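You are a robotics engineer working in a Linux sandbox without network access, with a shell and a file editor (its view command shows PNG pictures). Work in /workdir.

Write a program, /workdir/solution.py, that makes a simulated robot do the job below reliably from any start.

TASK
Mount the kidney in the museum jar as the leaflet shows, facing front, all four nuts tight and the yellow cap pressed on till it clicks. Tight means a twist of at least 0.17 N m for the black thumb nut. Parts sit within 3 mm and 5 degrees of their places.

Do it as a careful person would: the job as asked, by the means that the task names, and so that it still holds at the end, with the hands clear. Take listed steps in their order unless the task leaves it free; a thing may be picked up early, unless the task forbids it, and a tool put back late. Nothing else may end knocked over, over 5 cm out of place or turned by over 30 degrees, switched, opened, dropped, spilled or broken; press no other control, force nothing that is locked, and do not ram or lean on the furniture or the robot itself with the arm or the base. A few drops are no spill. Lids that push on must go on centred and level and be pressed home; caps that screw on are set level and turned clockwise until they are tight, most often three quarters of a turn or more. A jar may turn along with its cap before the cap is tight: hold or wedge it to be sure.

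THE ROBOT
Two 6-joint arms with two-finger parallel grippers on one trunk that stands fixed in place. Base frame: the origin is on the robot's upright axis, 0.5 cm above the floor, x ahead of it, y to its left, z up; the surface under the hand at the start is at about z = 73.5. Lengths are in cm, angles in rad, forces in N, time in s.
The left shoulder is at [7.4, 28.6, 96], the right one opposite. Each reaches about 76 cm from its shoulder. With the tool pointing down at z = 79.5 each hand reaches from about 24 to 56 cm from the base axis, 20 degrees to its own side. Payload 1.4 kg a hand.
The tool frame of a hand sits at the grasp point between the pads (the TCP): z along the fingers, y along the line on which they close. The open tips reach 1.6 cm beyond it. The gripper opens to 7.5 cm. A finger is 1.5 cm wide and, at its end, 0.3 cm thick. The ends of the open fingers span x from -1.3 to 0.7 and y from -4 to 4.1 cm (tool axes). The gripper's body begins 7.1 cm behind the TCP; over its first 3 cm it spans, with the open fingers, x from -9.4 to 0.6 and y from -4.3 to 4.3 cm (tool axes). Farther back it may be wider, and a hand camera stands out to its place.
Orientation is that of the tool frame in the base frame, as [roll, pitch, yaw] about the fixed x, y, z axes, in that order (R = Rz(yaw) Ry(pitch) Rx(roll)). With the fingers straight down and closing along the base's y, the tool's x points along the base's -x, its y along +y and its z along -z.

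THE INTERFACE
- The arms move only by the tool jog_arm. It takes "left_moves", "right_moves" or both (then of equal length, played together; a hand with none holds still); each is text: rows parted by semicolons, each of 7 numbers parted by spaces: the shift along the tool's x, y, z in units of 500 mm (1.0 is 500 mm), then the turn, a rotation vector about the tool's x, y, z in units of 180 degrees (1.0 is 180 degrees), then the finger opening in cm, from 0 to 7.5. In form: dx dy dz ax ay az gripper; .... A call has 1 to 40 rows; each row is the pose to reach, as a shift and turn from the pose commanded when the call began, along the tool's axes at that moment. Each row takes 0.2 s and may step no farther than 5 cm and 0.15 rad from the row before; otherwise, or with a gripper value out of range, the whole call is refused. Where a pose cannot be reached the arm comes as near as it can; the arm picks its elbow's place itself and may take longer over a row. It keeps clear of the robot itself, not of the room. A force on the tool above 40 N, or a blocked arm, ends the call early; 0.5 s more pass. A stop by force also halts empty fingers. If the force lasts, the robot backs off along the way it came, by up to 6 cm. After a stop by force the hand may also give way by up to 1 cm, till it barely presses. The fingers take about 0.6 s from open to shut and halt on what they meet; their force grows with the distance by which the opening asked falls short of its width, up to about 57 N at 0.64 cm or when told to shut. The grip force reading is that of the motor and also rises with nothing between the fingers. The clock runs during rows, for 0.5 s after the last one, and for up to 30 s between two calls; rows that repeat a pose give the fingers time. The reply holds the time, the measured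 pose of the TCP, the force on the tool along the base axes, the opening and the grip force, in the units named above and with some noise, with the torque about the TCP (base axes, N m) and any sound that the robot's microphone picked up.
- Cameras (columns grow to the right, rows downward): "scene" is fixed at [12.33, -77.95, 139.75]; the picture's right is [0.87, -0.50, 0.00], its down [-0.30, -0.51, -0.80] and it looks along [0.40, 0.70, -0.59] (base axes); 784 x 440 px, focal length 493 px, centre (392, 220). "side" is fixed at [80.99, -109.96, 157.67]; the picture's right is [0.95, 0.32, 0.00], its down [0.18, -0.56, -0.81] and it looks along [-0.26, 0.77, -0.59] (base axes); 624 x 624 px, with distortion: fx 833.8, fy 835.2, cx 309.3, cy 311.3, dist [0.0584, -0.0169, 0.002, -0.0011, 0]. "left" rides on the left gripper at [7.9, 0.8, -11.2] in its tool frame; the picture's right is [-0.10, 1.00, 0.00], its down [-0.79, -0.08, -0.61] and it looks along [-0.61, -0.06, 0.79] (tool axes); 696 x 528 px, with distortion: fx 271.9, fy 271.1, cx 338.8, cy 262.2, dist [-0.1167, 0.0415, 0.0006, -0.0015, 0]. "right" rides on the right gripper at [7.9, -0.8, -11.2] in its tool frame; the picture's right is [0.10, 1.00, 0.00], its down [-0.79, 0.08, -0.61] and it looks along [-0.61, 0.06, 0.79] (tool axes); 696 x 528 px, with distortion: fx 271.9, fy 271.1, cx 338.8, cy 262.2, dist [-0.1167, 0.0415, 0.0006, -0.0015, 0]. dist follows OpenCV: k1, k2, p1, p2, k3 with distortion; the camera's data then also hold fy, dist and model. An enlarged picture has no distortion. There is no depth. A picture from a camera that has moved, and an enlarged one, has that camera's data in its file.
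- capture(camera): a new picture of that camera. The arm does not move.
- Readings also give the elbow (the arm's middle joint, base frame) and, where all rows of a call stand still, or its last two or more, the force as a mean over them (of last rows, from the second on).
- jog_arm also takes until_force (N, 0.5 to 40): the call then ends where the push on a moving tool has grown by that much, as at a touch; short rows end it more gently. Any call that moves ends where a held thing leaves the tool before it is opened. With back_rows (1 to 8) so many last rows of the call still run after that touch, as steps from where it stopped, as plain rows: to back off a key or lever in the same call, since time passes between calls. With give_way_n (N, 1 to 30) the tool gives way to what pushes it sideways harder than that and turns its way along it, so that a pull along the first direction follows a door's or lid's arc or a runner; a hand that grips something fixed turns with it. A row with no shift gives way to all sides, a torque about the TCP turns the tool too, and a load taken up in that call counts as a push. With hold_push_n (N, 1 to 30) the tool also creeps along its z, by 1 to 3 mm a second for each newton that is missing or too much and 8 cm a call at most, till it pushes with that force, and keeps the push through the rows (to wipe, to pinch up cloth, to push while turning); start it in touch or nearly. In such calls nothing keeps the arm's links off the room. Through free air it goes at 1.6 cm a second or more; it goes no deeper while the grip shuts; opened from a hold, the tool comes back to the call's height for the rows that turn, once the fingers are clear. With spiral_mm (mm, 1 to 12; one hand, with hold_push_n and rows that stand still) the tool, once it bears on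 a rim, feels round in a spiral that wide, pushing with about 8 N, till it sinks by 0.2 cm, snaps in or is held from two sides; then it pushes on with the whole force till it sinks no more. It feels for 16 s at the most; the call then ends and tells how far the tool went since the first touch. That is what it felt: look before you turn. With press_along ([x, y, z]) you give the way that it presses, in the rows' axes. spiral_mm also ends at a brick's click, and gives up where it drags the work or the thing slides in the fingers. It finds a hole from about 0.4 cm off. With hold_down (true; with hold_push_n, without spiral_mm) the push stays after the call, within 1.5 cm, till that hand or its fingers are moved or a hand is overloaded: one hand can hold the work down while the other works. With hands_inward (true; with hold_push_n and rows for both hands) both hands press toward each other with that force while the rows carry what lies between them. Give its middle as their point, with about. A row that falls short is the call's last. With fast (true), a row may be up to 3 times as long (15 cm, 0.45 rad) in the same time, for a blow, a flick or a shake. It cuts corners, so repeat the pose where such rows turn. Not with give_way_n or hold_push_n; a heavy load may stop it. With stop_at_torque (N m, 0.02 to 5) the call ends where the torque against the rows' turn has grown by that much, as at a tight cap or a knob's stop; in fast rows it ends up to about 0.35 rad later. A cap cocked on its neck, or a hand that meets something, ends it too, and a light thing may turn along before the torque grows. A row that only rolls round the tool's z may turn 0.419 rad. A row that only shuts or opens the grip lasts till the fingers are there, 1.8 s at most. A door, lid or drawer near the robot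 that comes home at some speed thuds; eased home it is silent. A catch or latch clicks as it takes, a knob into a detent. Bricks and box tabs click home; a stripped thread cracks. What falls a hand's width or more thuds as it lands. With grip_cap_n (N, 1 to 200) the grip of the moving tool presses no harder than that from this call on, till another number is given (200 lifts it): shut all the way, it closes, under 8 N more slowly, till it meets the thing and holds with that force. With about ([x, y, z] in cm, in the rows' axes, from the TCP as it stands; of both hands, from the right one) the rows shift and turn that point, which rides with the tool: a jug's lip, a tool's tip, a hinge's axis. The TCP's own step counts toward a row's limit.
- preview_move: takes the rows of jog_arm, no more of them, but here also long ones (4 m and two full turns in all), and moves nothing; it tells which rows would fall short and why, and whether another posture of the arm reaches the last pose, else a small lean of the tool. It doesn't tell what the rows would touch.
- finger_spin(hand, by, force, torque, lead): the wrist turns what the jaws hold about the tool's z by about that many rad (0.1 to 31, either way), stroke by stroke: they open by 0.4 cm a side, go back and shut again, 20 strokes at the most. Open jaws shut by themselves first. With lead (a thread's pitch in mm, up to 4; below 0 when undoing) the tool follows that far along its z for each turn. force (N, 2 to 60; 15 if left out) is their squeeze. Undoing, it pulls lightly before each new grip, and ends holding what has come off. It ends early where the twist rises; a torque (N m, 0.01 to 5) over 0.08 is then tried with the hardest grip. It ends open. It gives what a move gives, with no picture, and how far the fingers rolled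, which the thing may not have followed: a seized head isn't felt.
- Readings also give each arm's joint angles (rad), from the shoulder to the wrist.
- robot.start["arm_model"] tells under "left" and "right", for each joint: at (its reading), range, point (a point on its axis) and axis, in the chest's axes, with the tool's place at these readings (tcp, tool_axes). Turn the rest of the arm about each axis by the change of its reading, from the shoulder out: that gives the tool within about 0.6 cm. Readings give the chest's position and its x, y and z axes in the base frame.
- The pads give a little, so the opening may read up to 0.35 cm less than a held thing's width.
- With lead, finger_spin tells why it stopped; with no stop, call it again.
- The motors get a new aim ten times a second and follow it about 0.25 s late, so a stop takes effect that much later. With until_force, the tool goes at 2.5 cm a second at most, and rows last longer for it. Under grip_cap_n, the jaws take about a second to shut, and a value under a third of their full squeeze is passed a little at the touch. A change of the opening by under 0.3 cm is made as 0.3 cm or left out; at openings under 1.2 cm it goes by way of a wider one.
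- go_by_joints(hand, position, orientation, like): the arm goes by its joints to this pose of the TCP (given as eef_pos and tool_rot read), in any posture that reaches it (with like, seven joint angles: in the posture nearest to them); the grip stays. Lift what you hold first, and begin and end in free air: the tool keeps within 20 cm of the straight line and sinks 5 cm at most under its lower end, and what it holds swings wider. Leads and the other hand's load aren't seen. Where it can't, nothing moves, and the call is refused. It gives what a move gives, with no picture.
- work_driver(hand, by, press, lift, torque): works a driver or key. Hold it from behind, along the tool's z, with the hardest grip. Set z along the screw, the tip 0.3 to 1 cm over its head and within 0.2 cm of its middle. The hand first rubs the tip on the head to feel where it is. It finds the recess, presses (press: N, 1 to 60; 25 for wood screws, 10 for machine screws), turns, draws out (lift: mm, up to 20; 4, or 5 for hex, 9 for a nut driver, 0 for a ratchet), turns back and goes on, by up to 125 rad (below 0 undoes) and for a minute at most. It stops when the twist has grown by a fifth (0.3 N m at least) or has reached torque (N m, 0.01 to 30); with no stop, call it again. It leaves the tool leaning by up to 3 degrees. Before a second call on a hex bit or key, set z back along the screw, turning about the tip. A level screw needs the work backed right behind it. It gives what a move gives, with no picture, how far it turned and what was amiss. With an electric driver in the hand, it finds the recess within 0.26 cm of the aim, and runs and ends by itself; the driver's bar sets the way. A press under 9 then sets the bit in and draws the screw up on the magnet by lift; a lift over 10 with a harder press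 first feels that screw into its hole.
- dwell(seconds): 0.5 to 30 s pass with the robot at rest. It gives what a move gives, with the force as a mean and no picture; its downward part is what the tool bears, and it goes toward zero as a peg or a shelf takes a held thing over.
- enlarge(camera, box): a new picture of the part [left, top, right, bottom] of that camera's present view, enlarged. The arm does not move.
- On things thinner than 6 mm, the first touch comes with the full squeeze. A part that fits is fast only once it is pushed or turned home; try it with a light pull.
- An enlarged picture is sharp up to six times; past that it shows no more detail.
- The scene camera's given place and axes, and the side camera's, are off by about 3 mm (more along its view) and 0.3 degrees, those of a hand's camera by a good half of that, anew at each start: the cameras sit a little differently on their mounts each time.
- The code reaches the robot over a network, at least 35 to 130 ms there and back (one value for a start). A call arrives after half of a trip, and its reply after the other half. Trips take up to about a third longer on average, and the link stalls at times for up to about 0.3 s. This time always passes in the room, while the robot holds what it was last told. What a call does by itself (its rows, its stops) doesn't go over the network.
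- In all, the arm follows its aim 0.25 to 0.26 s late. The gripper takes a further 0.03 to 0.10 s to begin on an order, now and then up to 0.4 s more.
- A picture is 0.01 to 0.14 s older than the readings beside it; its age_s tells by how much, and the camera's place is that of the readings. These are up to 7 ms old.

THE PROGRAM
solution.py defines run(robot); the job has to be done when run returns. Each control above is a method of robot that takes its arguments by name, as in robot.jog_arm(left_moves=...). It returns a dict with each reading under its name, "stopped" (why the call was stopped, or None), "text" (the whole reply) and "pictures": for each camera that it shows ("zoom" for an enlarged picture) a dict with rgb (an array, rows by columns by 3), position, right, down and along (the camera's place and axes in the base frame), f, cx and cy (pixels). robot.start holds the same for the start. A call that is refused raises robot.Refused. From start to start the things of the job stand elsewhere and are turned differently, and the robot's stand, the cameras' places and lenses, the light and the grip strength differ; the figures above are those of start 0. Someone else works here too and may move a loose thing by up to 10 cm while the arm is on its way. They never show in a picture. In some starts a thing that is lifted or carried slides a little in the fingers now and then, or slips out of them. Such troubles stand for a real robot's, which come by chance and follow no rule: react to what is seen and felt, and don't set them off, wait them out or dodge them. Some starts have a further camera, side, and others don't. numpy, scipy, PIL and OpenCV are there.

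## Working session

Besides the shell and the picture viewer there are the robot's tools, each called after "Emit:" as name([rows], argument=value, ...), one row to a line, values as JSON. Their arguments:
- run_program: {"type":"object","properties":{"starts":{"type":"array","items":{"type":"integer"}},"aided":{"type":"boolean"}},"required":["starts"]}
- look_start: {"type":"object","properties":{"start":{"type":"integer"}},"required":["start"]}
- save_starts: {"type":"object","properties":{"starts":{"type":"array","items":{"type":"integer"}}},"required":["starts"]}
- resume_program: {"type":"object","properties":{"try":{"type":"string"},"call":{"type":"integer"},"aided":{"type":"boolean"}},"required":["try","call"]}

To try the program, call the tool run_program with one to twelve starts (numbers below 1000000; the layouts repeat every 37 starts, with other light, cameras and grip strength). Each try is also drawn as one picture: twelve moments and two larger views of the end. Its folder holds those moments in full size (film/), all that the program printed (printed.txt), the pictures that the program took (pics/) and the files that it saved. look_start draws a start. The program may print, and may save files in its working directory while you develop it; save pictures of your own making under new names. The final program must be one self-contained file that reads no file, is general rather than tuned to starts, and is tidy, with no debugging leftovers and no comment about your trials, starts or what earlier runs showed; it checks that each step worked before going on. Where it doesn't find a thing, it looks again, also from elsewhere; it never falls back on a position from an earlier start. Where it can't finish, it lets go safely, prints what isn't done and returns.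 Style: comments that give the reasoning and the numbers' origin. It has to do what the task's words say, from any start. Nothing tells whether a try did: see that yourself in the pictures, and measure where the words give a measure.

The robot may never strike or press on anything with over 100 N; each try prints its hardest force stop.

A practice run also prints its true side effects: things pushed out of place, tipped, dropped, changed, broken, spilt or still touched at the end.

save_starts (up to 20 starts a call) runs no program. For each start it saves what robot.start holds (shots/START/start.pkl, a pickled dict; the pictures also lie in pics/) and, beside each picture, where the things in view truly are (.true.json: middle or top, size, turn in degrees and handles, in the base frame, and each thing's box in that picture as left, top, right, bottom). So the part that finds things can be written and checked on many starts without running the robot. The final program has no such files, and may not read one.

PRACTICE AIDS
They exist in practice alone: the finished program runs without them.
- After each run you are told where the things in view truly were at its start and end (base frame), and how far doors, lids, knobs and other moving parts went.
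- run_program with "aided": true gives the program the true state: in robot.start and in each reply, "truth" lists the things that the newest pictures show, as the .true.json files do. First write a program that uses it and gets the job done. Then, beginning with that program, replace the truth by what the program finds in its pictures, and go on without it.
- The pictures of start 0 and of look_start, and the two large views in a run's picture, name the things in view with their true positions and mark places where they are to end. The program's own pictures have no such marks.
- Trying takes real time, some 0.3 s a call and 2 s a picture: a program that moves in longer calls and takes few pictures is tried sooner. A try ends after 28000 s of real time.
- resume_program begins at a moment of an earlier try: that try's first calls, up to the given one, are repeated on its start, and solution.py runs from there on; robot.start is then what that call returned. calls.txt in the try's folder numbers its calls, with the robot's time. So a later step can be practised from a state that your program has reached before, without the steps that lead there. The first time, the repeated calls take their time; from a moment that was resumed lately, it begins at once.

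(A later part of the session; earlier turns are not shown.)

```bash
cd /workdir && cat L m; ./L 060.108 'STEP 5' 'zzzz' 260 | head -80; echo; ./L 060.109 'STEP 5' 'zzzz' 260 | head -90
```

```text
#!/bin/bash
# usage: L run.start from-pattern [exclude-regex] [width]
d=$(ls -d /workdir/runs/${1/./*_start}); sed -n "/$2/,\$p" $d/log.txt | grep -Ev "CHECKPOINT|${3:-xxxxx}" | sed 's/  */ /g' | cut -c1-${4:-170}
#!/usr/bin/env python3
import sys,glob,cv2,numpy as np
# usage: m run cols width pattern...
run=glob.glob('/workdir/runs/'+sys.argv[1].replace('.','*_start')if'.'in sys.argv[1] else '/workdir/runs/%s_*'%sys.argv[1])[0]
cols,w=int(sys.argv[2]),int(sys.argv[3]); fs=[f for p in sys.argv[4:] for f in sorted(glob.glob(run+'/'+p+'*')) if f.endswith(('jpg','png'))]
h=int(w*524/696); o=[]
for f in fs:
    im=cv2.imread(f)
    if f.endswith(('_l.jpg','_r.jpg')): im=im[::-1,::-1]
    s=min(w/im.shape[1],h/im.shape[0]); im=cv2.resize(im,None,fx=s,fy=s,interpolation=cv2.INTER_AREA)[:h,:w]
    c=np.zeros((h,w,3),np.uint8); c[:im.shape[0],:im.shape[1]]=im; cv2.putText(c,f.split('/')[-1][:-4],(4,16),0,0.5,(0,255,255),1); o.append(c)
while len(o)%cols: o.append(o[0]*0)
cv2.imwrite('/workdir/v/m.jpg',np.vstack([np.hstack(o[i:i+cols]) for i in range(0,len(o),cols)]),[cv2.IMWRITE_JPEG_QUALITY,90])
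[332 581s] ===== STEP 5 the gasket on the jar clock 386.4 MB 219
[332 581s] grip right 2.1383381636216754 (0.82 -4.05 0.97 | 180.0 52.5 -0.0)
[337 588s] o044 0.8s r:0.97 gasket (40.69 30.54 1.40 | 0.0 0.0 -108.9) d0.07
[341 591s] o045 0.3s r:0.95 gasket (40.71 30.53 1.40 | 0.0 0.0 -108.9) d0.02
[345 595s] shut 2.44
[347 601s] < jog_arm stopped in row 9 (right hand): the held thing left the tool; the commanded pose is now the measured one ['heard: thud', 'stopped in row 9 (right hand): the held thing left the tool; the commanded pose is now the measured one']
[347 601s] TROUBLE the right arm stopped in row 9 (right hand): the held thing left the tool; the commanded pose is now the measured one
[358 614s] o046 0.5s l:0.92 r:0.83 s:0.88 holder (60.10 31.51 -0.00 | 0.0 0.0 -122.7) d0.02
[362 618s] o047 0.6s l:0.78 r:0.82 s:0.86 jar (52.35 5.93 0.00 | 0.0 0.0 -94.0) d0.02
[366 622s] o048 0.6s l:0.85 r:0.96 s:0.94 lid (59.25 -27.08 -0.00 | 0.0 0.0 -92.1) d0.01
[369 624s] o049 0.2s l:0.97 s:0.98 cap (29.97 -29.16 0.00 | 0.0 0.0 180.0) d0.01
[373 628s] o050 0.2s l:0.90 r:0.88 s:0.95 nut (48.44 -16.64 0.00 | -0.0 0.0 180.0) d0.00
[377 631s] o051 0.3s l:0.90 r:0.90 s:0.95 nut (40.63 -10.98 0.00 | -0.0 0.0 180.0) d0.01
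[381 634s] o052 0.6s l:0.88 r:0.91 s:0.97 nut (49.00 -10.04 -0.00 | -0.0 0.0 -180.0) d0.01
[385 637s] o053 0.3s l:0.90 r:0.90 s:0.93 nut (34.94 -3.04 0.00 | -0.0 0.0 -180.0) d0.01
[389 644s] guess 3.3s gasket r(32 24 0.73) s(32 24 0.68) l(32 25 0.42) r(30 19 0.33) r(28 22 0.32) s(28 22 0.32) s(31 19 0.30)
[393 653s] o054 4.7s l:0.66 r:-0.02 s:-0.01 gasket (32.02 25.53 1.40 | 0.0 0.0 -115.1) d1.22
[397 661s] o055 4.8s l:-0.00 r:0.04 s:0.01 gasket (29.02 21.46 1.40 | 0.0 0.0 -110.0) d0.00
[401 668s] o056 2.8s l:0.52 r:-0.03 s:-0.02 gasket (28.22 24.06 1.40 | -0.0 -0.0 -25.4) d2.45
[405 676s] o057 3.8s l:0.00 r:-0.01 s:-0.02 gasket (38.28 17.80 1.40 | 0.0 0.0 -25.0) d0.00
[409 686s] o058 5.2s l:0.03 r:0.02 s:0.01 gasket (37.12 17.07 1.40 | 0.0 0.0 -115.0) d0.00
[415 695s] guess 1.9s gasket r(86 -30 0.34) s(87 -30 0.16) s(80 -25 0.12) l(88 -33 0.15) l(87 -35 0.22) r(79 -25 0.09) l(85 -30 0.08)
[419 703s] o059 4.5s l:-0.04 r:-0.05 s:-0.03 gasket (85.72 -31.22 1.40 | 0.0 0.0 -55.0) d0.00
[423 712s] o060 4.1s l:-0.04 r:0.01 s:-0.02 gasket (86.36 -30.75 1.40 | 0.0 0.0 -10.0) d0.00
[427 720s] o061 3.9s l:-0.01 r:-0.02 s:-0.01 gasket (80.01 -24.83 1.40 | 0.0 0.0 -40.0) d0.00
[431 729s] o062 4.3s l:0.01 r:-0.02 s:-0.03 gasket (86.38 -30.79 1.40 | 0.0 0.0 -40.0) d0.00
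[435 737s] o063 3.4s l:0.02 r:0.02 s:-0.10 gasket (85.76 -31.29 1.40 | 0.0 0.0 -75.0) d0.00
[441 747s] guess 2.4s gasket r(32 23 0.57) l(32 24 0.31) s(33 24 0.22) r(28 21 0.27) l(40 23 0.24) l(28 22 0.13) s(39 24 0.21)
[445 754s] o064 2.8s l:-0.04 r:-0.01 s:0.47 gasket (31.47 24.78 1.40 | 0.0 0.0 -110.2) d1.11
[449 761s] o065 2.8s l:-0.02 r:0.00 s:0.73 gasket (27.78 23.05 1.40 | 0.0 -0.0 -20.3) d2.97
[449 762s] guess 0.8s gasket s(43 28 0.22) s(39 24 0.22) s(37 24 0.19) s(34 31 0.17) s(78 -29 0.17) s(87 -28 0.16)
[451 766s] o066 0.5s s:-0.02 gasket (77.67 -28.67 1.40 | 0.0 0.0 180.0) d0.00
[453 768s] o067 0.4s s:-0.04 gasket (86.67 -28.33 1.40 | 0.0 0.0 -170.0) d0.00
[459 777s] guess 2.9s gasket l(32 25 0.91) s(32 24 0.65) r(32 24 0.59) l(34 30 0.33) l(36 27 0.33) s(28 22 0.31) l(28 24 0.34)
[463 785s] o068 4.2s l:-0.02 r:0.01 s:0.00 gasket (30.23 23.87 1.40 | 0.0 0.0 -15.0) d0.00
[466 791s] o069 1.6s r:-0.07 s:-0.03 gasket (87.98 -29.72 1.40 | 0.0 0.0 -180.0) d0.00
[470 798s] o070 3.3s l:-0.02 r:-0.02 s:-0.01 gasket (39.40 18.34 1.40 | 0.0 0.0 -25.0) d0.00
[474 806s] o071 3.5s l:0.01 r:-0.01 s:-0.04 gasket (39.36 18.33 1.40 | 0.0 0.0 -110.0) d0.00
[478 814s] o072 3.5s l:-0.05 r:-0.02 s:-0.03 gasket (39.49 23.28 1.40 | 0.0 0.0 -115.0) d0.00
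[478 814s] TROUBLE I can't find the gasket
[485 822s] o073 0.4s l:0.92 r:0.84 s:0.88 holder (60.07 31.51 -0.00 | 0.0 0.0 -122.7) d0.02
[489 827s] o074 0.5s l:0.80 r:0.80 s:0.87 jar (52.32 5.94 0.00 | 0.0 0.0 -94.0) d0.01
[493 831s] o075 0.3s l:0.85 r:0.96 s:0.94 lid (59.25 -27.09 -0.00 | 0.0 0.0 -92.1) d0.00
[496 833s] o076 0.2s l:0.97 s:0.98 cap (29.97 -29.17 -0.00 | 0.0 -0.0 180.0) d0.00
[500 836s] o077 0.2s l:0.87 r:0.89 s:0.95 nut (48.44 -16.65 -0.00 | -0.0 0.0 -180.0) d0.00
[504 839s] o078 0.2s l:0.88 r:0.89 s:0.95 nut (40.63 -10.99 0.00 | -0.0 0.0 180.0) d0.00
[508 843s] o079 0.2s l:0.88 r:0.90 s:0.97 nut (49.01 -10.05 -0.00 | -0.0 0.0 -180.0) d0.00
[512 846s] o080 0.3s l:0.90 r:0.91 s:0.93 nut (34.96 -3.04 0.00 | -0.0 0.0 -180.0) d0.01
[516 852s] guess 2.3s gasket r(32 24 0.73) s(32 24 0.68) l(32 25 0.43) r(30 19 0.33) s(28 22 0.32) r(28 22 0.32) s(30 19 0.29)
[520 858s] o081 2.2s l:0.66 r:-0.02 s:-0.02 gasket (32.05 25.53 1.40 | 0.0 0.0 -115.2) d1.15
[524 865s] o082 2.8s l:-0.00 r:0.03 s:0.01 gasket (29.04 21.37 1.40 | 0.0 0.0 -110.0) d0.00
[528 872s] o083 2.7s l:0.52 r:-0.03 s:-0.02 gasket (28.22 24.07 1.40 | -0.0 -0.0 -25.4) d2.44
[532 880s] o084 3.5s l:-0.01 r:-0.00 s:-0.02 gasket (39.27 17.72 1.40 | 0.0 0.0 -30.0) d0.00
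[536 888s] o085 3.5s l:-0.01 r:0.02 s:-0.01 gasket (28.80 12.04 1.40 | 0.0 0.0 -110.0) d0.00
[542 897s] guess 1.9s gasket r(86 -30 0.32) s(87 -30 0.16) s(80 -25 0.12) r(79 -25 0.10) l(87 -33 0.12) l(88 -30 0.11) l(85 -30 0.08)
[546 905s] o086 3.9s l:-0.03 r:-0.01 s:-0.03 gasket (86.31 -30.72 1.40 | 0.0 0.0 -50.0) d0.00
[550 914s] o087 4.9s l:-0.06 r:-0.00 s:-0.02 gasket (86.34 -30.73 1.40 | 0.0 0.0 -10.0) d0.00
[554 923s] o088 3.9s l:0.02 r:-0.03 s:-0.02 gasket (80.01 -24.83 1.40 | 0.0 0.0 -40.0) d0.00
[558 932s] o089 4.3s l:-0.03 r:-0.01 s:-0.02 gasket (86.35 -30.76 1.40 | 0.0 0.0 -50.0) d0.00
[562 942s] o090 5.2s l:-0.03 r:-0.11 s:-0.04 gasket (87.08 -30.05 1.40 | 0.0 0.0 -170.0) d0.00
[568 952s] guess 2.4s gasket r(32 23 0.56) l(32 24 0.31) s(33 25 0.21) r(28 21 0.28) l(40 23 0.24) l(28 22 0.14) s(43 27 0.20)
[572 961s] o091 4.2s l:-0.02 r:-0.02 s:-0.09 gasket (32.25 24.14 1.40 | 0.0 0.0 -100.0) d0.00
[576 974s] o092 9.4s l:-0.02 r:-0.04 s:-0.05 gasket (29.84 23.32 1.40 | 0.0 0.0 -10.0) d0.00
[580 988s] o093 9.7s l:-0.07 r:-0.06 s:-0.03 gasket (86.88 -28.80 1.40 | 0.0 0.0 -180.0) d0.00
[584 1000s] o094 7.5s l:-0.01 r:-0.02 s:-0.01 gasket (39.36 23.09 1.40 | 0.0 0.0 -115.0) d0.00
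[588 1009s] o095 3.7s l:0.00 r:0.00 s:-0.01 gasket (31.67 11.67 1.40 | 0.0 0.0 -90.0) d0.00
[594 1018s] guess 2.6s gasket l(32 25 0.91) s(32 24 0.64) r(32 24 0.57) l(34 30 0.33) l(36 27 0.33) s(28 22 0.30) s(36 27 0.30)
[598 1032s] o096 10.4s l:-0.02 r:0.01 s:-0.00 gasket (30.46 23.86 1.40 | 0.0 0.0 -15.0) d0.00
[601 1039s] o097 2.8s r:-0.04 s:-0.02 gasket (87.92 -30.06 1.40 | 0.0 0.0 -180.0) d0.00
[605 1048s] o098 5.6s l:-0.01 r:0.00 s:-0.02 gasket (28.33 12.67 1.40 | 0.0 0.0 -105.0) d0.00
[609 1055s] o099 3.7s l:-0.01 r:-0.02 s:-0.01 gasket (39.28 18.12 1.40 | 0.0 0.0 -25.0) d0.00
[613 1064s] o100 4.3s l:0.00 r:0.04 s:-0.00 gasket (39.25 18.11 1.40 | 0.0 0.0 -110.0) d0.00
[613 1064s] TROUBLE I can't find the gasket
[620 1073s] o101 0.9s l:0.92 r:0.83 s:0.88 holder (60.08 31.49 -0.00 | 0.0 0.0 -122.8) d0.02
[624 1077s] o102 1.0s l:0.77 r:0.81 s:0.86 jar (52.34 5.91 0.00 | 0.0 0.0 -94.0) d0.02
[628 1080s] o103 0.6s l:0.85 r:0.96 s:0.94 lid (59.25 -27.09 -0.00 | 0.0 0.0 -92.1) d0.01
[631 1082s] o104 0.2s l:0.97 s:0.98 cap (29.97 -29.17 0.00 | 0.0 -0.0 180.0) d0.01
[635 1085s] o105 0.2s l:0.88 r:0.89 s:0.95 nut (48.44 -16.66 0.00 | -0.0 0.0 -180.0) d0.01
[639 1087s] o106 0.5s l:0.89 r:0.89 s:0.95 nut (40.63 -10.99 0.00 | -0.0 0.0 180.0) d0.01
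[643 1090s] o107 0.2s l:0.89 r:0.91 s:0.96 nut (49.01 -10.05 0.00 | -0.0 0.0 -180.0) d0.01

[347 529s] ===== STEP 5 the gasket on the jar clock 364.9 MB 219
[347 529s] grip left 1.9986733939649528 (-0.61 -4.05 1.19 | 180.0 35.0 180.0)
[354 536s] o046 0.3s l:0.96 gasket (46.97 37.41 1.40 | 0.0 0.0 -66.0) d0.06
[360 541s] o047 0.2s l:0.95 gasket (46.96 37.38 1.40 | 0.0 0.0 -66.1) d0.03
[369 548s] shut 2.45
[373 559s] < jog_arm stopped in row 4 (left hand): the held thing left the tool; the commanded pose is now the measured one ['stopped in row 4 (left hand): the held thing left the tool; the commanded pose is now the measured one']
[373 559s] TROUBLE the left arm stopped in row 4 (left hand): the held thing left the tool; the commanded pose is now the measured one
[382 568s] o048 0.5s l:0.90 r:0.87 s:0.90 holder (66.82 34.68 -0.00 | 0.0 -0.0 -64.5) d0.01
[386 572s] o049 0.6s l:0.77 r:0.72 s:0.75 jar (57.17 10.14 0.00 | 0.0 0.0 -87.0) d0.03
[390 575s] o050 0.4s l:0.77 r:0.87 s:0.90 lid (63.97 -17.61 -0.00 | 0.0 0.0 -96.1) d0.01
[394 578s] o051 0.2s l:0.92 r:0.92 s:0.91 cap (44.86 -27.37 -0.00 | 0.0 0.0 180.0) d0.02
[398 581s] o052 0.3s l:0.89 r:0.90 s:0.94 nut (46.63 -13.78 -0.00 | -0.0 0.0 180.0) d0.00
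[402 584s] o053 0.3s l:0.90 r:0.90 s:0.97 nut (42.77 6.27 0.00 | -0.0 0.0 -180.0) d0.01
[406 587s] o054 0.3s l:0.90 r:0.90 s:0.96 nut (43.19 -2.24 -0.00 | -0.0 0.0 180.0) d0.00
[410 590s] o055 0.3s l:0.89 r:0.91 s:0.96 nut (37.67 -3.58 -0.00 | -0.0 0.0 -180.0) d0.01
[414 596s] guess 2.4s gasket s(45 37 0.58) l(45 37 0.40) r(45 37 0.36) s(49 35 0.25) s(47 32 0.24) r(49 35 0.19) l(49 36 0.17)
[418 605s] o056 5.4s l:-0.04 r:-0.04 s:-0.05 gasket (49.19 24.44 1.40 | 0.0 0.0 -75.0) d0.00
[422 614s] o057 4.6s l:-0.08 r:-0.08 s:-0.10 gasket (37.81 34.40 1.40 | 0.0 0.0 -70.0) d0.00
[426 624s] o058 5.4s l:-0.01 r:-0.01 s:-0.01 gasket (50.14 25.31 1.40 | 0.0 0.0 -165.0) d0.00
[430 634s] o059 5.0s l:-0.02 r:-0.01 s:-0.02 gasket (36.70 30.38 1.40 | 0.0 0.0 -155.0) d0.00
[434 641s] o060 3.7s l:-0.05 r:-0.02 s:-0.05 gasket (44.19 47.69 1.40 | 0.0 0.0 -155.0) d0.00
[440 653s] guess 3.2s gasket l(46 37 0.14) l(52 38 0.14) l(55 42 0.08) l(52 44 0.08) r(95 -15 0.12) s(95 -14 0.08) s(87 -13 0.08)
[444 660s] o061 3.6s l:-0.05 r:0.04 s:-0.03 gasket (94.94 -14.70 1.40 | 0.0 0.0 180.0) d0.00
[448 668s] o062 3.8s l:0.00 r:-0.04 s:-0.02 gasket (86.67 -13.33 1.40 | 0.0 0.0 -15.0) d0.00
[454 678s] guess 2.4s gasket s(45 37 0.51) r(45 36 0.27) l(46 36 0.23) s(49 35 0.23) s(47 32 0.21) r(49 34 0.20) r(47 32 0.17)
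[458 685s] o063 3.3s l:-0.02 r:-0.03 s:-0.04 gasket (49.75 24.57 1.40 | 0.0 0.0 -75.0) d0.00
[462 693s] o064 3.5s l:-0.02 r:-0.04 s:-0.03 gasket (50.33 25.62 1.40 | 0.0 0.0 -165.0) d0.00
[466 703s] o065 5.6s l:-0.03 r:-0.02 s:-0.00 gasket (38.98 30.45 1.40 | 0.0 0.0 -65.0) d0.00
[470 710s] o066 3.2s l:-0.00 r:-0.03 s:-0.02 gasket (38.86 29.08 1.40 | 0.0 0.0 -145.0) d0.00
[476 719s] guess 2.2s gasket s(45 37 0.60) l(45 37 0.33) r(45 36 0.29) s(49 35 0.26) s(47 32 0.24) r(48 35 0.18) l(48 36 0.14)
[480 726s] o067 3.3s l:-0.02 r:-0.08 s:-0.04 gasket (48.54 24.30 1.40 | 0.0 0.0 -75.0) d0.00
[484 735s] o068 3.3s l:-0.04 r:0.05 s:-0.13 gasket (37.86 34.14 1.40 | 0.0 0.0 -70.0) d0.00
[488 745s] o069 5.1s l:0.00 r:-0.01 s:-0.03 gasket (48.62 30.68 1.40 | 0.0 0.0 -165.0) d0.00
[492 754s] o070 4.4s l:-0.01 r:-0.03 s:-0.00 gasket (48.51 24.30 1.40 | 0.0 0.0 -90.0) d0.00
[496 761s] o071 3.2s l:0.01 r:0.01 s:-0.00 gasket (37.34 32.95 1.40 | 0.0 0.0 -155.0) d0.00
[496 761s] TROUBLE I can't find the gasket
[503 769s] o072 0.7s l:0.90 r:0.87 s:0.89 holder (66.87 34.72 -0.00 | 0.0 -0.0 -64.5) d0.03
[507 773s] o073 0.5s l:0.74 r:0.70 s:0.78 jar (57.23 10.14 0.00 | 0.0 0.0 -87.0) d0.01
[511 777s] o074 0.3s l:0.75 r:0.88 s:0.90 lid (64.00 -17.59 0.00 | 0.0 0.0 -96.1) d0.02
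[515 780s] o075 0.2s l:0.92 r:0.92 s:0.92 cap (44.88 -27.36 0.00 | 0.0 0.0 180.0) d0.00
[519 783s] o076 0.4s l:0.91 r:0.90 s:0.94 nut (46.64 -13.77 -0.00 | -0.0 0.0 180.0) d0.01
[523 786s] o077 0.2s l:0.90 r:0.91 s:0.97 nut (42.77 6.27 0.00 | -0.0 0.0 180.0) d0.00
[527 789s] o078 0.2s l:0.91 r:0.90 s:0.95 nut (43.20 -2.24 -0.00 | -0.0 0.0 -180.0) d0.01
[531 792s] o079 0.2s l:0.91 r:0.90 s:0.96 nut (37.67 -3.59 -0.00 | -0.0 0.0 -180.0) d0.01
[535 798s] guess 2.1s gasket s(45 37 0.59) l(45 37 0.39) r(45 37 0.35) s(49 35 0.26) s(47 32 0.25) r(49 35 0.18) l(49 36 0.16)
[539 805s] o080 3.2s l:-0.04 r:-0.05 s:-0.05 gasket (49.19 24.44 1.40 | 0.0 0.0 -75.0) d0.00
[543 813s] o081 3.3s l:-0.08 r:-0.07 s:-0.10 gasket (37.81 34.40 1.40 | 0.0 0.0 -70.0) d0.00
[547 821s] o082 3.5s l:-0.00 r:-0.00 s:-0.02 gasket (50.14 25.31 1.40 | 0.0 0.0 -165.0) d0.00
[551 828s] o083 3.3s l:-0.04 r:-0.02 s:-0.03 gasket (37.35 33.38 1.40 | 0.0 0.0 -155.0) d0.00
[555 836s] o084 3.1s l:-0.05 r:-0.08 s:-0.08 gasket (42.34 47.90 1.40 | 0.0 0.0 -70.0) d0.00
[561 844s] guess 1.7s gasket l(46 37 0.13) l(52 38 0.12) l(55 35 0.08) l(55 43 0.08) r(95 -15 0.11) l(51 44 0.08) s(87 -13 0.08)
[565 852s] o085 3.3s l:-0.01 r:-0.03 s:0.00 gasket (95.00 -15.00 1.40 | 0.0 0.0 -180.0) d0.00
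[569 859s] o086 3.7s l:0.01 r:-0.01 s:-0.02 gasket (86.67 -13.00 1.40 | 0.0 0.0 -15.0) d0.00
[575 869s] guess 2.1s gasket s(45 37 0.53) r(45 36 0.28) l(46 36 0.22) s(49 35 0.24) s(47 32 0.22) r(49 34 0.21) r(47 32 0.17)
[579 876s] o087 3.9s l:-0.07 r:0.10 s:-0.02 gasket (49.35 24.52 1.40 | 0.0 0.0 -75.0) d0.00
[583 886s] o088 4.9s l:-0.00 r:-0.05 s:-0.02 gasket (49.91 25.56 1.40 | 0.0 0.0 -165.0) d0.00
[587 895s] o089 4.5s l:-0.01 r:-0.04 s:-0.01 gasket (38.65 30.24 1.40 | 0.0 0.0 -65.0) d0.00
[591 903s] o090 4.1s l:-0.01 r:-0.03 s:-0.02 gasket (38.53 28.87 1.40 | 0.0 0.0 -145.0) d0.00
[597 913s] guess 2.5s gasket s(45 37 0.60) l(45 37 0.33) r(45 36 0.29) s(49 35 0.27) s(47 32 0.25) r(48 35 0.19) r(47 32 0.16)
[601 921s] o091 3.7s l:-0.01 r:-0.05 s:-0.03 gasket (48.61 24.07 1.40 | 0.0 0.0 -75.0) d0.00
[605 930s] o092 4.4s l:-0.06 r:0.05 s:-0.14 gasket (37.85 34.14 1.40 | 0.0 0.0 -70.0) d0.00
[609 944s] o093 9.5s l:-0.01 r:-0.02 s:-0.01 gasket (50.02 30.48 1.40 | 0.0 0.0 -170.0) d0.00
[613 957s] o094 9.3s l:-0.01 r:-0.04 s:-0.01 gasket (48.57 24.07 1.40 | 0.0 0.0 -90.0) d0.00
[617 969s] o095 6.9s l:-0.01 r:0.02 s:0.00 gasket (37.35 33.04 1.40 | 0.0 0.0 -155.0) d0.00
[617 969s] TROUBLE I can't find the gasket
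[624 978s] o096 0.9s l:0.90 r:0.88 s:0.89 holder (66.87 34.72 -0.00 | 0.0 -0.0 -64.5) d0.02
[628 981s] o097 0.5s l:0.76 r:0.70 s:0.77 jar (57.23 10.15 0.00 | 0.0 0.0 -87.0) d0.01
[632 984s] o098 0.3s l:0.75 r:0.88 s:0.90 lid (64.01 -17.59 -0.00 | 0.0 0.0 -96.1) d0.00
[636 987s] o099 0.4s l:0.93 r:0.92 s:0.92 cap (44.90 -27.35 0.00 | 0.0 0.0 180.0) d0.01
[640 990s] o100 0.3s l:0.88 r:0.90 s:0.94 nut (46.67 -13.76 0.00 | -0.0 0.0 180.0) d0.00
[644 994s] o101 0.9s l:0.90 r:0.90 s:0.97 nut (42.79 6.27 0.00 | -0.0 0.0 180.0) d0.01
[648 997s] o102 0.9s l:0.89 r:0.89 s:0.96 nut (43.21 -2.24 0.00 | -0.0 0.0 -180.0) d0.00
[652 1000s] o103 0.7s l:0.91 r:0.90 s:0.96 nut (37.68 -3.58 -0.00 | -0.0 0.0 180.0) d0.01
[656 1008s] guess 5.0s gasket s(45 37 0.59) l(45 37 0.40) r(45 37 0.35) s(49 35 0.27) s(47 32 0.25) r(49 35 0.17) l(49 36 0.16)
[660 1018s] o104 6.1s l:-0.03 r:-0.04 s:-0.05 gasket (49.19 24.44 1.40 | 0.0 0.0 -75.0) d0.00
[664 1025s] o105 3.6s l:-0.08 r:-0.08 s:-0.11 gasket (37.81 34.40 1.40 | 0.0 0.0 -70.0) d0.00
[668 1033s] o106 4.0s l:-0.00 r:-0.01 s:-0.01 gasket (50.14 25.31 1.40 | 0.0 0.0 -165.0) d0.00
[672 1042s] o107 4.5s l:-0.04 r:-0.02 s:-0.02 gasket (37.34 33.29 1.40 | 0.0 0.0 -155.0) d0.00
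[676 1050s] o108 4.3s l:0.03 r:-0.04 s:0.00 gasket (41.33 49.00 1.40 | 0.0 0.0 -70.0) d0.00
[682 1058s] guess 2.6s gasket l(46 37 0.12) l(52 38 0.12) l(55 36 0.08) r(95 -15 0.10) l(55 42 0.07) l(52 44 0.07) s(95 -15 0.08)
[686 1066s] o109 3.7s l:-0.03 r:-0.03 s:-0.04 gasket (94.89 -14.85 1.40 | 0.0 0.0 180.0) d0.00
[692 1076s] guess 3.6s gasket s(45 37 0.53) l(46 36 0.21) r(45 36 0.22) s(49 35 0.24) s(47 32 0.22) r(48 34 0.18) l(49 35 0.12)
[696 1088s] o110 8.0s l:-0.01 r:-0.06 s:0.02 gasket (49.65 24.62 1.40 | 0.0 0.0 -75.0) d0.00
[700 1096s] o111 4.2s l:-0.01 r:-0.03 s:-0.03 gasket (50.23 25.66 1.40 | 0.0 0.0 -165.0) d0.00
[704 1104s] o112 3.5s l:-0.01 r:-0.03 s:-0.01 gasket (38.77 28.84 1.40 | 0.0 0.0 -145.0) d0.00
[710 1113s] guess 2.6s gasket s(45 37 0.61) l(45 37 0.33) r(45 36 0.30) s(49 35 0.27) s(47 32 0.25) r(48 35 0.19) l(49 36 0.14)
[714 1121s] o113 5.0s l:-0.04 r:-0.08 s:-0.05 gasket (49.23 24.46 1.40 | 0.0 0.0 -75.0) d0.00
[718 1129s] o114 3.8s l:-0.06 r:-0.08 s:-0.13 gasket (37.83 34.18 1.40 | 0.0 0.0 -70.0) d0.00
[722 1137s] o115 3.8s l:-0.01 r:-0.06 s:0.01 gasket (49.95 30.56 1.40 | 0.0 0.0 -165.0) d0.00
[726 1148s] o116 6.5s l:0.01 r:-0.00 s:0.01 gasket (37.33 33.09 1.40 | 0.0 0.0 -155.0) d0.00
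```

```bash
cd /workdir && cat p/7_slide.py; grep -n "def gasket_shape" -A32 p/2_shapes.py; sed -n 1,40p p/2_shapes.py
```

```text
# ---------------------------------------------------------------------------
# Sliding things on the table. The wrists bend too little to take the sheets
# from any side, so the holder, and at times the jar, is turned toward the arm
# first, and afterwards put back.
# ---------------------------------------------------------------------------

def slid(T, steps):
    """A pose on the table after steps of x, y and yaw."""
    x, y, yaw = np.moveaxis(steps, -1, 0)
    return shift(x, y) @ T @ turn("z", yaw)


def slide_between(A, B):
    return np.concatenate([(B - A)[..., :2, 3], wrap(yaw_of(B) - yaw_of(A))[..., None]], -1)


ARC = np.array([1, 1, 7])      # weighs such a step: a turn counts as its arc at the edge of the holder or jar


@dataclass
class Hold:
    grips: np.ndarray      # tool poses on the thing, at several leans
    width: float           # of the thing between the fingers
    approach: np.ndarray   # the shift from which they come
    drawback: float        # what it costs in merit, being less firm than others


class Slider(Handler):
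    def __init__(self, robot):
        super().__init__(robot)
        self.homes = {}        # where the things that get slid have to end
        self.sliding = None    # the one that is being slid just now

    def holds(self, thing):
        """The ways to hold a thing for sliding it."""
        if thing is self.jar:      # across the flange
            places = [(6.7, 0, 13.75, 0, 3.0, 0)]
        else:                      # across a front block; aslant, with the next block or without, the hand clears the kidney
            places = [(5, -3.4, 2.6, 0, 2.76, 0), (5, -2.41, 2.6, 49, 4.2, 0), (5.16, -3.4, 2.6, 25, 3.25, 0.8)]
        for x, y, z, slant, width, drawback in places:
            for side in -1, 1:
                way = shift(side * x, y, z) @ turn("z", (90 + side * slant) * DEG)
                approach = shift(z=2) if thing is self.jar else way @ shift(-2, 0, 1.2) @ inv(way)
                yield Hold(way @ leaning(0, np.arange(22, 62, 3) * DEG), width, approach, drawback)

    def space(self, thing, poses):
        """For each of some poses of a thing, its clearance from the other things."""
        points = apply(poses, thing.shape.points)
        return np.min([box_distance(apply(inv(t.pose), points), t.shape.boxes).min(-1)
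                       for t in self.things if t.known and thing not in t.chain()], 0)

    def lay_anew(self, fitting):
        """Where no grip does both to take a flat part and to fit it, take it in any, and lay it near by where one does."""
        thing, options = fitting.things[0], []
        if thing.parent is not self.table or self.best_grip(fitting)[0] > 0.3:
            return
        now, steps = thing.value, grid(np.arange(-20, 21, 2), np.arange(-24, 25, 3), np.arange(-60, 61, 20) * DEG)
        goals = slid(shift(z=-now[2, 3]) @ thing.pose, steps[norm(steps * ARC).argsort()])
        goals = goals[(self.space(thing, goals) > 2) & self.on_top(goals[:, :2, 3])]
        for arm in self.arms:
            ease = self.ease_of_taking(arm, thing, fitting)
            grip = fitting.grips[ease.argmax()]
            for goal in goals[(arm.solve(goals @ grip)[1] > 2 * self.EASY) & (ease.max() > 0.1)][:100]:
                thing.value = inv(self.table.pose) @ goal
                if self.ease_of_taking(arm, thing, replace(fitting, grips=grip[None])) > 0.8 * min(ease.max(), 1):
                    options.append((min(self.best_grip(fitting)[0], 2.5) + min(ease.max(), 1), arm, grip, thing.value))
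            thing.value = now
        if options:
            merit, arm, grip, T = max(options, key=lambda option: option[0])
            log('lay anew', merit, arm.side, short(now), short(T), len(options))
            self.take_up(arm, thing, grip, fitting)
            self.landings = [(self.table, T)]
            self.set_down(arm)
            self.confirm([thing], self.eyes(arm))

    def plan_slide(self, thing, goals, merits, least):
        """The step to the best of some goals that a hand can slide a thing to with at least so much ease,
        with that arm and its hold."""
        steps, family, options = slide_between(thing.pose, goals), self.family(thing), []
        for hold in self.holds(thing):
            for arm in self.arms:
                at_first = np.min([self.comfort(arm, thing.pose @ T @ hold.grips, hold.width + 0.7, [thing])
                                   for T in (np.eye(4), hold.approach)], 0)
                usable = hold.grips[(at_first > 0.4) & (arm.solve(thing.pose @ hold.grips)[1] > least)]
                at_last = arm.solve(goals[:, None] @ usable)[1]
                options += [(merits[i] + 0.1 * min(ease.max(), at_first.max(), 3) - hold.drawback, steps[i], arm, hold,
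                             usable[ease > least]) for i, ease in enumerate(at_last) if (ease > least).any()]
        for _, step, arm, hold, usable in sorted(options, key=lambda option: -option[0]):
            path, opening = slid(thing.pose, np.linspace(step, 0, 5)), hold.width + 0.7
            space = self.space(thing, path)
            if space.min() < min(space[-1] - 0.01, 1.0):
                continue
            ease = self.comfort(arm, thing.pose @ usable, opening, [thing])
            for T in path[0] @ hold.approach, *path:
                left = ease > 0.4
                ease[left] = np.minimum(ease[left], self.comfort(arm, T @ usable[left], opening, family, 0.5))
            if ease.max() > 0.4:
                return step, arm, usable[ease.argmax()], hold.width, hold.approach
        return None

    def drag(self, arm, thing, width, step):
        """Shut the fingers on a thing and move it by a step. The soft arm has to be told ahead of where it is."""
        start, on_tool = thing.pose, inv(arm.pose) @ thing.pose
        length, told, riding = norm(step * ARC), 0, on_tool

        def gone(T):
            return (slide_between(start, T) * ARC) @ unit(step * ARC)

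        if thing is self.jar:      # the inner finger may meet the top of a groove's rib, 0.6 cm before the flange
            self.pinch(arm, thing, width, 50, more=0.75)
        else:
            self.pinch(arm, thing, width, 20)
        for second_go in False, True:
            if second_go:          # the grip yields by up to 10 degrees: see by how much, and make up for it
                thing.may_slide(0.7)
                self.look(self.eyes(arm)[::-1], self.family(thing))
                riding = inv(arm.pose) @ thing.pose
            # A lead of 2.5 cm is more than twice what the jar takes: then the thing is up against something.
            while gone(thing.pose) < length - 0.2 and told < gone(arm.pose @ on_tool) + 2.5:
                stride = np.clip(length - gone(thing.pose), 0.25, 0.6)
                T = slid(start, step * (told + stride) / length) @ inv(on_tool)
                if arm.solve(T)[1] < 0.05:
                    break
                told += stride
                arm.kick(T)
                thing.value = slid(thing.value, slide_between(thing.pose, arm.pose @ riding))
                log('slide %.1f %.1f of %.1f' % (told, gone(thing.pose), length), short(inv(start) @ arm.pose @ on_tool), arm.width, arm.torque)

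    def slide(self, thing, step, arm, grip, width, approach):
        """Go to a thing, slide it by a step, let go and see where it has got to."""
        way_in = arm.solve(arm.line(thing.pose @ grip, thing.pose @ approach @ grip))[0]
        arm.fingers(max(width + 1.5, width + 0.7, key=lambda opening: self.room(arm, way_in, opening).min()))
        self.travel(arm, thing.pose @ approach @ grip, slid(thing.pose, np.linspace(0, step, 3)) @ grip)
        arm.settle(thing.pose @ approach @ grip, within=0.2)
        self.confirm([thing], [arm.camera])
        for share in 1, 0.5, 0:
            T = shift(*approach[:3, 3] * share) @ grip
            arm.glide(thing.pose @ T, 0.5)
            self.look([arm.camera], self.family(thing))
            arm.settle(thing.pose @ T, within=0.12, tries=4)
        self.sliding = thing
        self.drag(arm, thing, width, step)
        arm.back_off(arm.pose)
        arm.fingers(max(width, arm.width) + 0.6)
        arm.back_off(thing.pose @ approach @ inv(thing.pose) @ arm.pose)
        thing.may_slide(0.5)
        self.confirm([thing], self.eyes(arm))
        self.sliding = None

    def slide_to_best(self, thing, goals, merit):
        """Slide a thing till none of the goals has much more merit than where it stands."""
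        merits = np.concatenate([merit(goals[i:i + 60]) for i in range(0, len(goals), 60)])      # in lots, to spare memory
        for _ in range(4):
            better = merits > merit(thing.pose) + 0.7
            choice = thing, goals[better], merits[better]
            plan = better.any() and (self.plan_slide(*choice, 1.5) or self.plan_slide(*choice, 0.5))
            log('plan', thing.name, merit(thing.pose), merits.max(), plan and (plan[0] * [1, 1, 57.3], plan[1].side, short(plan[2])))
            if not plan:
                break
            self.slide(thing, *plan)

    def round_home(self, thing, distance, angle):
        """Poses within these limits of where a thing stood. The jar is only turned: held by
        its top, it would tip sooner than slide."""
        x, y, _ = slide_between(self.homes[thing], thing.pose)
        places = ([x], [y]) if thing is self.jar else [np.linspace(-distance, distance, 9)] * 2
        steps = grid(*places, np.arange(-angle, angle + 1, 4) * DEG)
        return slid(self.homes[thing], steps[(norm(steps[:, :2]) <= distance) | (thing is self.jar)])

    def bring_in_reach(self, thing, ease_at, distance, angle):
        """Move a thing, as little as will do and within these limits, to where the work on it is easy."""
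        def merit(poses):
            ease, step = ease_at(poses), slide_between(self.homes[thing], poses)
            too_far = (abs(step[..., 2]) / DEG - angle).clip(0, None)
            return 2.5 * np.tanh(ease.clip(0, None) / 1.2) + ease.clip(None, 0) - 0.1 * norm(step * ARC) - 0.3 * too_far
        self.slide_to_best(thing, self.round_home(thing, distance, angle), merit)

    def far(self, thing, poses):
        """Things may end 5 cm and 30 degrees from where they stood: the share of that which poses take up."""
        step = slide_between(self.homes[thing], poses)
        return np.maximum(norm(step[..., :2]) / 5, abs(step[..., 2]) / (30 * DEG))

    def put_back(self, thing):
        if self.far(thing, thing.pose) > 0.6:
            self.slide_to_best(thing, self.round_home(thing, 4, 24), lambda poses: -2 * self.far(thing, poses))
        if self.far(thing, thing.pose) > 0.92:
            raise Trouble(f"I can't get the {thing.name} back to its place")


139:def gasket_shape():
140-    s = Shape()
141-    z = (0, GASKET_THICKNESS)
142-    s.convex(s.box(both(8.2), both(5.3), z), "red", crease=0.3, solid=False)
143-    s.opening(rectangle(5.19, 2.8, GASKET_THICKNESS), "red", crease=0.3)
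144-    for side in -1, 1:
145-        s.convex(grid(both(8.2), (2.8 * side, 5.3 * side), z))
146-        s.convex(grid((5.19 * side, 8.2 * side), both(5.3), z))
147-    for x, y in STUDS:
148-        s.opening(lathe([(0.3, GASKET_THICKNESS)], x, y), "red", 2.0)
149-    return s
150-
151-
152-def rest_shape():
153-    s = Shape()
154-    s.box(both(3.6), both(1.2), (0, 0.8))
155-    for x in (-5, -3.6), (3.6, 5):
156-        s.convex(s.box(x, both(6.2), (0, REST_HEIGHT)))
157-    return s
158-
159-
160-def lid_shape():
161-    s = Shape()
162-    s.convex(s.box(both(8.2), both(5.3), (0, LID_THICKNESS)), "glass", crease=0.7, solid=False)
163-    s.box(both(1), both(1), (LID_THICKNESS, NECK_TOP))
164-    s.convex(lathe([(1.0, LID_THICKNESS), (1.0, NECK_TOP)]), "steel", 2.0, 1.0)
165-    s.opening(lathe([(0.58, NECK_TOP)]), "steel", 2.0)
166-    for x, y in STUDS:
167-        s.opening(lathe([(0.32, LID_THICKNESS)], x, y), "glass")
168-    return s
169-
170-
171-def nut_shape():
# ---------------------------------------------------------------------------
# Shapes. Sizes in cm, measured on close-up pictures from several sides. Each
# thing has its origin under its middle, x along its long side and z up; the
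# jar's label and the kidney face -y.
# ---------------------------------------------------------------------------

# How an outline shows: the change of colour from outside to inside (zeros: any
# change), and the grey levels a pixel at which it counts as clear.
LOOKS = {"dark": ([-1 / 3] * 3, 3.0), "bright": ([1 / 3] * 3, 3.0), "red": ([1, -0.5, -0.5], 5.0),
         "blue": ([-0.8, -0.2, 1], 3.0), "yellow": ([0.5, 0.5, -1], 5.0), "wood": ([1, 0, -0.7], 3.0),
         "plain": ([0, 0, 0], 2.5), "steel": ([0, 0, 0], 5.0), "glass": ([0, 0, 0], 1.3)}

STUDS = np.array([[-6.8, 3.9], [6.8, -3.9], [6.8, 3.9], [-6.8, -3.9]])   # crosswise, as nuts are tightened
STUD_TOP = 16.73
JAR_FLOOR = 2.2
FLANGE_TOP = 14.0
FRONT_GROOVE, REAR_GROOVE = 0.355, 1.955      # y of their middles; they are 0.62 wide
SHEET_HEIGHT = 11.2
GASKET_THICKNESS, LID_THICKNESS = 0.4, 0.8
LID_TOP = FLANGE_TOP + GASKET_THICKNESS + LID_THICKNESS
NECK_TOP = 2.8
REST_HEIGHT = 1.4
NUT_HEIGHT, NUT_WIDTH = 1.4, 2.5
THREAD_START, PITCH = 0.48, 0.08              # a nut slides down its stud to this height over the lid; M5
CAP_HEIGHT, CAP_WIDTH = 1.6, 2.7
MIDDLE = 0.9                                  # the height of the middle of a nut's head, and about that of the cap's
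CAP_DEPTH, CAP_SNAP = 1.28, 0.12              # how far the cap goes over the neck, and the last of that under force


def both(half):
    return -half, half


def lathe(profile, x=0.0, y=0.0, n=32):
    """Points on upright circles, given as (radius, z)."""
    a = np.arange(n) * 2 * np.pi / n
    return np.vstack([np.c_[x + r * np.cos(a), y + r * np.sin(a), np.full(n, z)] for r, z in profile])


def rectangle(half_x, half_y, z):
```

```bash
cd /workdir && ls runs/060_start108 | head -5; ls runs/060_start108/film; ./m 060.108 3 600 o045 o054 ; cp v/m.jpg v/a.jpg; ./m 060.109 3 600 o047 o056 o057; cp v/m.jpg v/b.jpg; python3 -c "
import cv2,numpy as np
a,b=cv2.imread('v/a.jpg'),cv2.imread('v/b.jpg'); cv2.imwrite('v/m.jpg',np.vstack([a,b[:900]]))"; tail -30 runs/060_start109/printed.txt; grep -n "TROUBLE" runs/060_start108/log.txt | head -3;  grep -n -B6 -A3 "TROUBLE" runs/060_start110/log.txt | cut -c1-260
```

```text
calls.txt
cp_02.pkl
cp_03.pkl
cp_04.pkl
cp_05.pkl
00_0s.png
01_45s.png
02_84s.png
03_126s.png
04_179s.png
05_251s.png
06_309s.png
07_432s.png
08_603s.png
09_752s.png
10_878s.png
11_1018s.png
Mishap: the left arm stopped in row 6 (left hand): the held thing left the tool; the commanded pose is now the measured one
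Mishap: the left arm stopped in row 4 (left hand): the held thing left the tool; the commanded pose is now the measured one
Mishap: I can't find the gasket
Mishap: I can't find the gasket
Mishap: I can't find the gasket
Mishap: I can't find the gasket
Not done: the gasket on the jar; the lid on the gasket; nut 1 on and tight; nut 2 on and tight; nut 3 on and tight; nut 4 on and tight; the cap pressed on; clearing the hands
53:[101 267s] TROUBLE there is no clear way for the left arm
154:[347 601s] TROUBLE the right arm stopped in row 9 (right hand): the held thing left the tool; the commanded pose is now the measured one
187:[478 814s] TROUBLE I can't find the gasket
190-[537 1081s] gap 0.009
191-[538 1084s] ===== STEP 8 nut 2 on and tight clock 708.3 MB 219
192-[538 1084s] CHECKPOINT 08
193-[538 1086s] grip right 3.115858865604478 (0.44 0.09 1.89 | 180.0 24.0 12.0)
194-[546 1095s] o055 0.3s r:0.00 nut (38.31 -6.86 0.00 | -0.0 0.0 180.0) d0.00
195-[549 1098s] o056 1.2s r:-0.00 s:0.02 nut (38.31 -6.86 0.00 | -0.0 0.0 180.0) d0.00
196:[549 1098s] TROUBLE I don't see the nut where it should be
197-[556 1105s] o057 0.4s l:0.92 r:0.81 s:0.89 holder (67.31 22.74 0.00 | 0.0 0.0 -110.6) d0.01
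198-[560 1120s] o058 11.3s l:0.72/0.84/0.47/0.82 r:0.72/0.88/0.62/0.84 s:0.77/0.93/0.60/0.71 jar (53.85 3.50 0.00 | 0.0 0.0 -95.1) d0.09; gasket (-0.01 0.01 14.00 | 0.0 -0.0 -179.3) d0.00; lid (-0.10 0.08 14.40 | 0.0 0.0 -0.1) d0.00; nut (-6.81 3.92 15.21 | 0.
199-[564 1126s] o059 0.2s l:0.97 r:0.96 s:0.98 cap (37.50 -33.45 0.00 | 0.0 -0.0 -180.0) d0.04
--
293-[928 2197s] twist 0.21 0.21 2.32
294-[929 2201s] twist 0.30 0.3 2.2
295-[930 2205s] twist 0.34 0.34 2.2
296-[931 2209s] twist 0.33 0.33 2.2
297-[932 2213s] twist 0.47 0.78 2.24
298-[933 2216s]   < jog_arm None ["right hand out of reach, approached as far as the arm can: row 1 (row 1: the arm can't take that pose from this posture; short by 0.0 cm and 0.052 rad)"]
299:[933 2216s] TROUBLE the right arm fell short
300-[942 2225s] o088 0.4s l:0.92 r:0.77 s:0.89 holder (67.27 22.73 -0.00 | 0.0 0.0 -110.6) d0.01
301-[946 2236s] o089 8.6s l:0.73/0.88/0.47/0.82/0.88/0.80 r:0.72/0.90/0.57/0.79/0.76/0.73 s:0.80/0.93/0.64/0.77/0.72/0.79 jar (53.72 3.49 0.00 | 0.0 0.0 -95.3) d0.02; gasket (-0.00 -0.00 14.00 | 0.0 -0.0 -179.3) d0.00; lid (-0.09 0.06 14.39 | 0.0 0.1 -0.2) d0.
302-[950 2242s] o090 0.3s l:0.97 r:0.97 s:0.98 cap (37.43 -33.45 -0.00 | 0.0 -0.0 -180.0) d0.01
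--
307-[968 2277s] o093 8.0s r:0.74/0.85/0.68/0.59/0.73/- l:0.80/0.92/0.50/-/0.62/0.73 s:0.86/0.92/0.46/0.77/-/- jar (53.73 3.49 0.00 | 0.0 0.0 -95.2) d0.01; gasket (-0.00 -0.00 14.00 | 0.0 -0.0 -179.3) d0.00; lid (-0.09 0.06 14.39 | 0.0 0.1 -0.2) d0.00; nut (-6.
308-[968 2277s] gap -0.004
309-[972 2289s] twist 0.27 0.33 2.24
310-[973 2294s] twist 0.37 0.49 2.28
311-[974 2298s] twist 0.48 1.17 2.28
312-[975 2301s]   < jog_arm None ["right hand out of reach, approached as far as the arm can: row 1 (row 1: the arm can't take that pose from this posture; short by 0.0 cm and 0.07 rad)"]
313:[975 2301s] TROUBLE the right arm fell short
314-[984 2308s] o094 0.4s l:0.91 r:0.78 s:0.90 holder (67.30 22.73 -0.00 | 0.0 0.0 -110.6) d0.01
315-[988 2319s] o095 8.9s l:0.75/0.85/0.44/0.74/0.78/0.82 r:0.78/0.88/0.62/0.76/0.83/0.83 s:0.80/0.92/0.64/0.72/0.71/0.77 jar (53.65 3.49 0.00 | 0.0 0.0 -97.1) d0.08; gasket (-0.00 -0.00 14.00 | 0.0 -0.0 -179.3) d0.00; lid (-0.09 0.06 14.39 | 0.0 0.1 -0.2) d0.
316-[992 2325s] o096 0.2s l:0.97 r:0.96 s:0.98 cap (37.44 -33.45 -0.00 | 0.0 -0.0 180.0) d0.01
```

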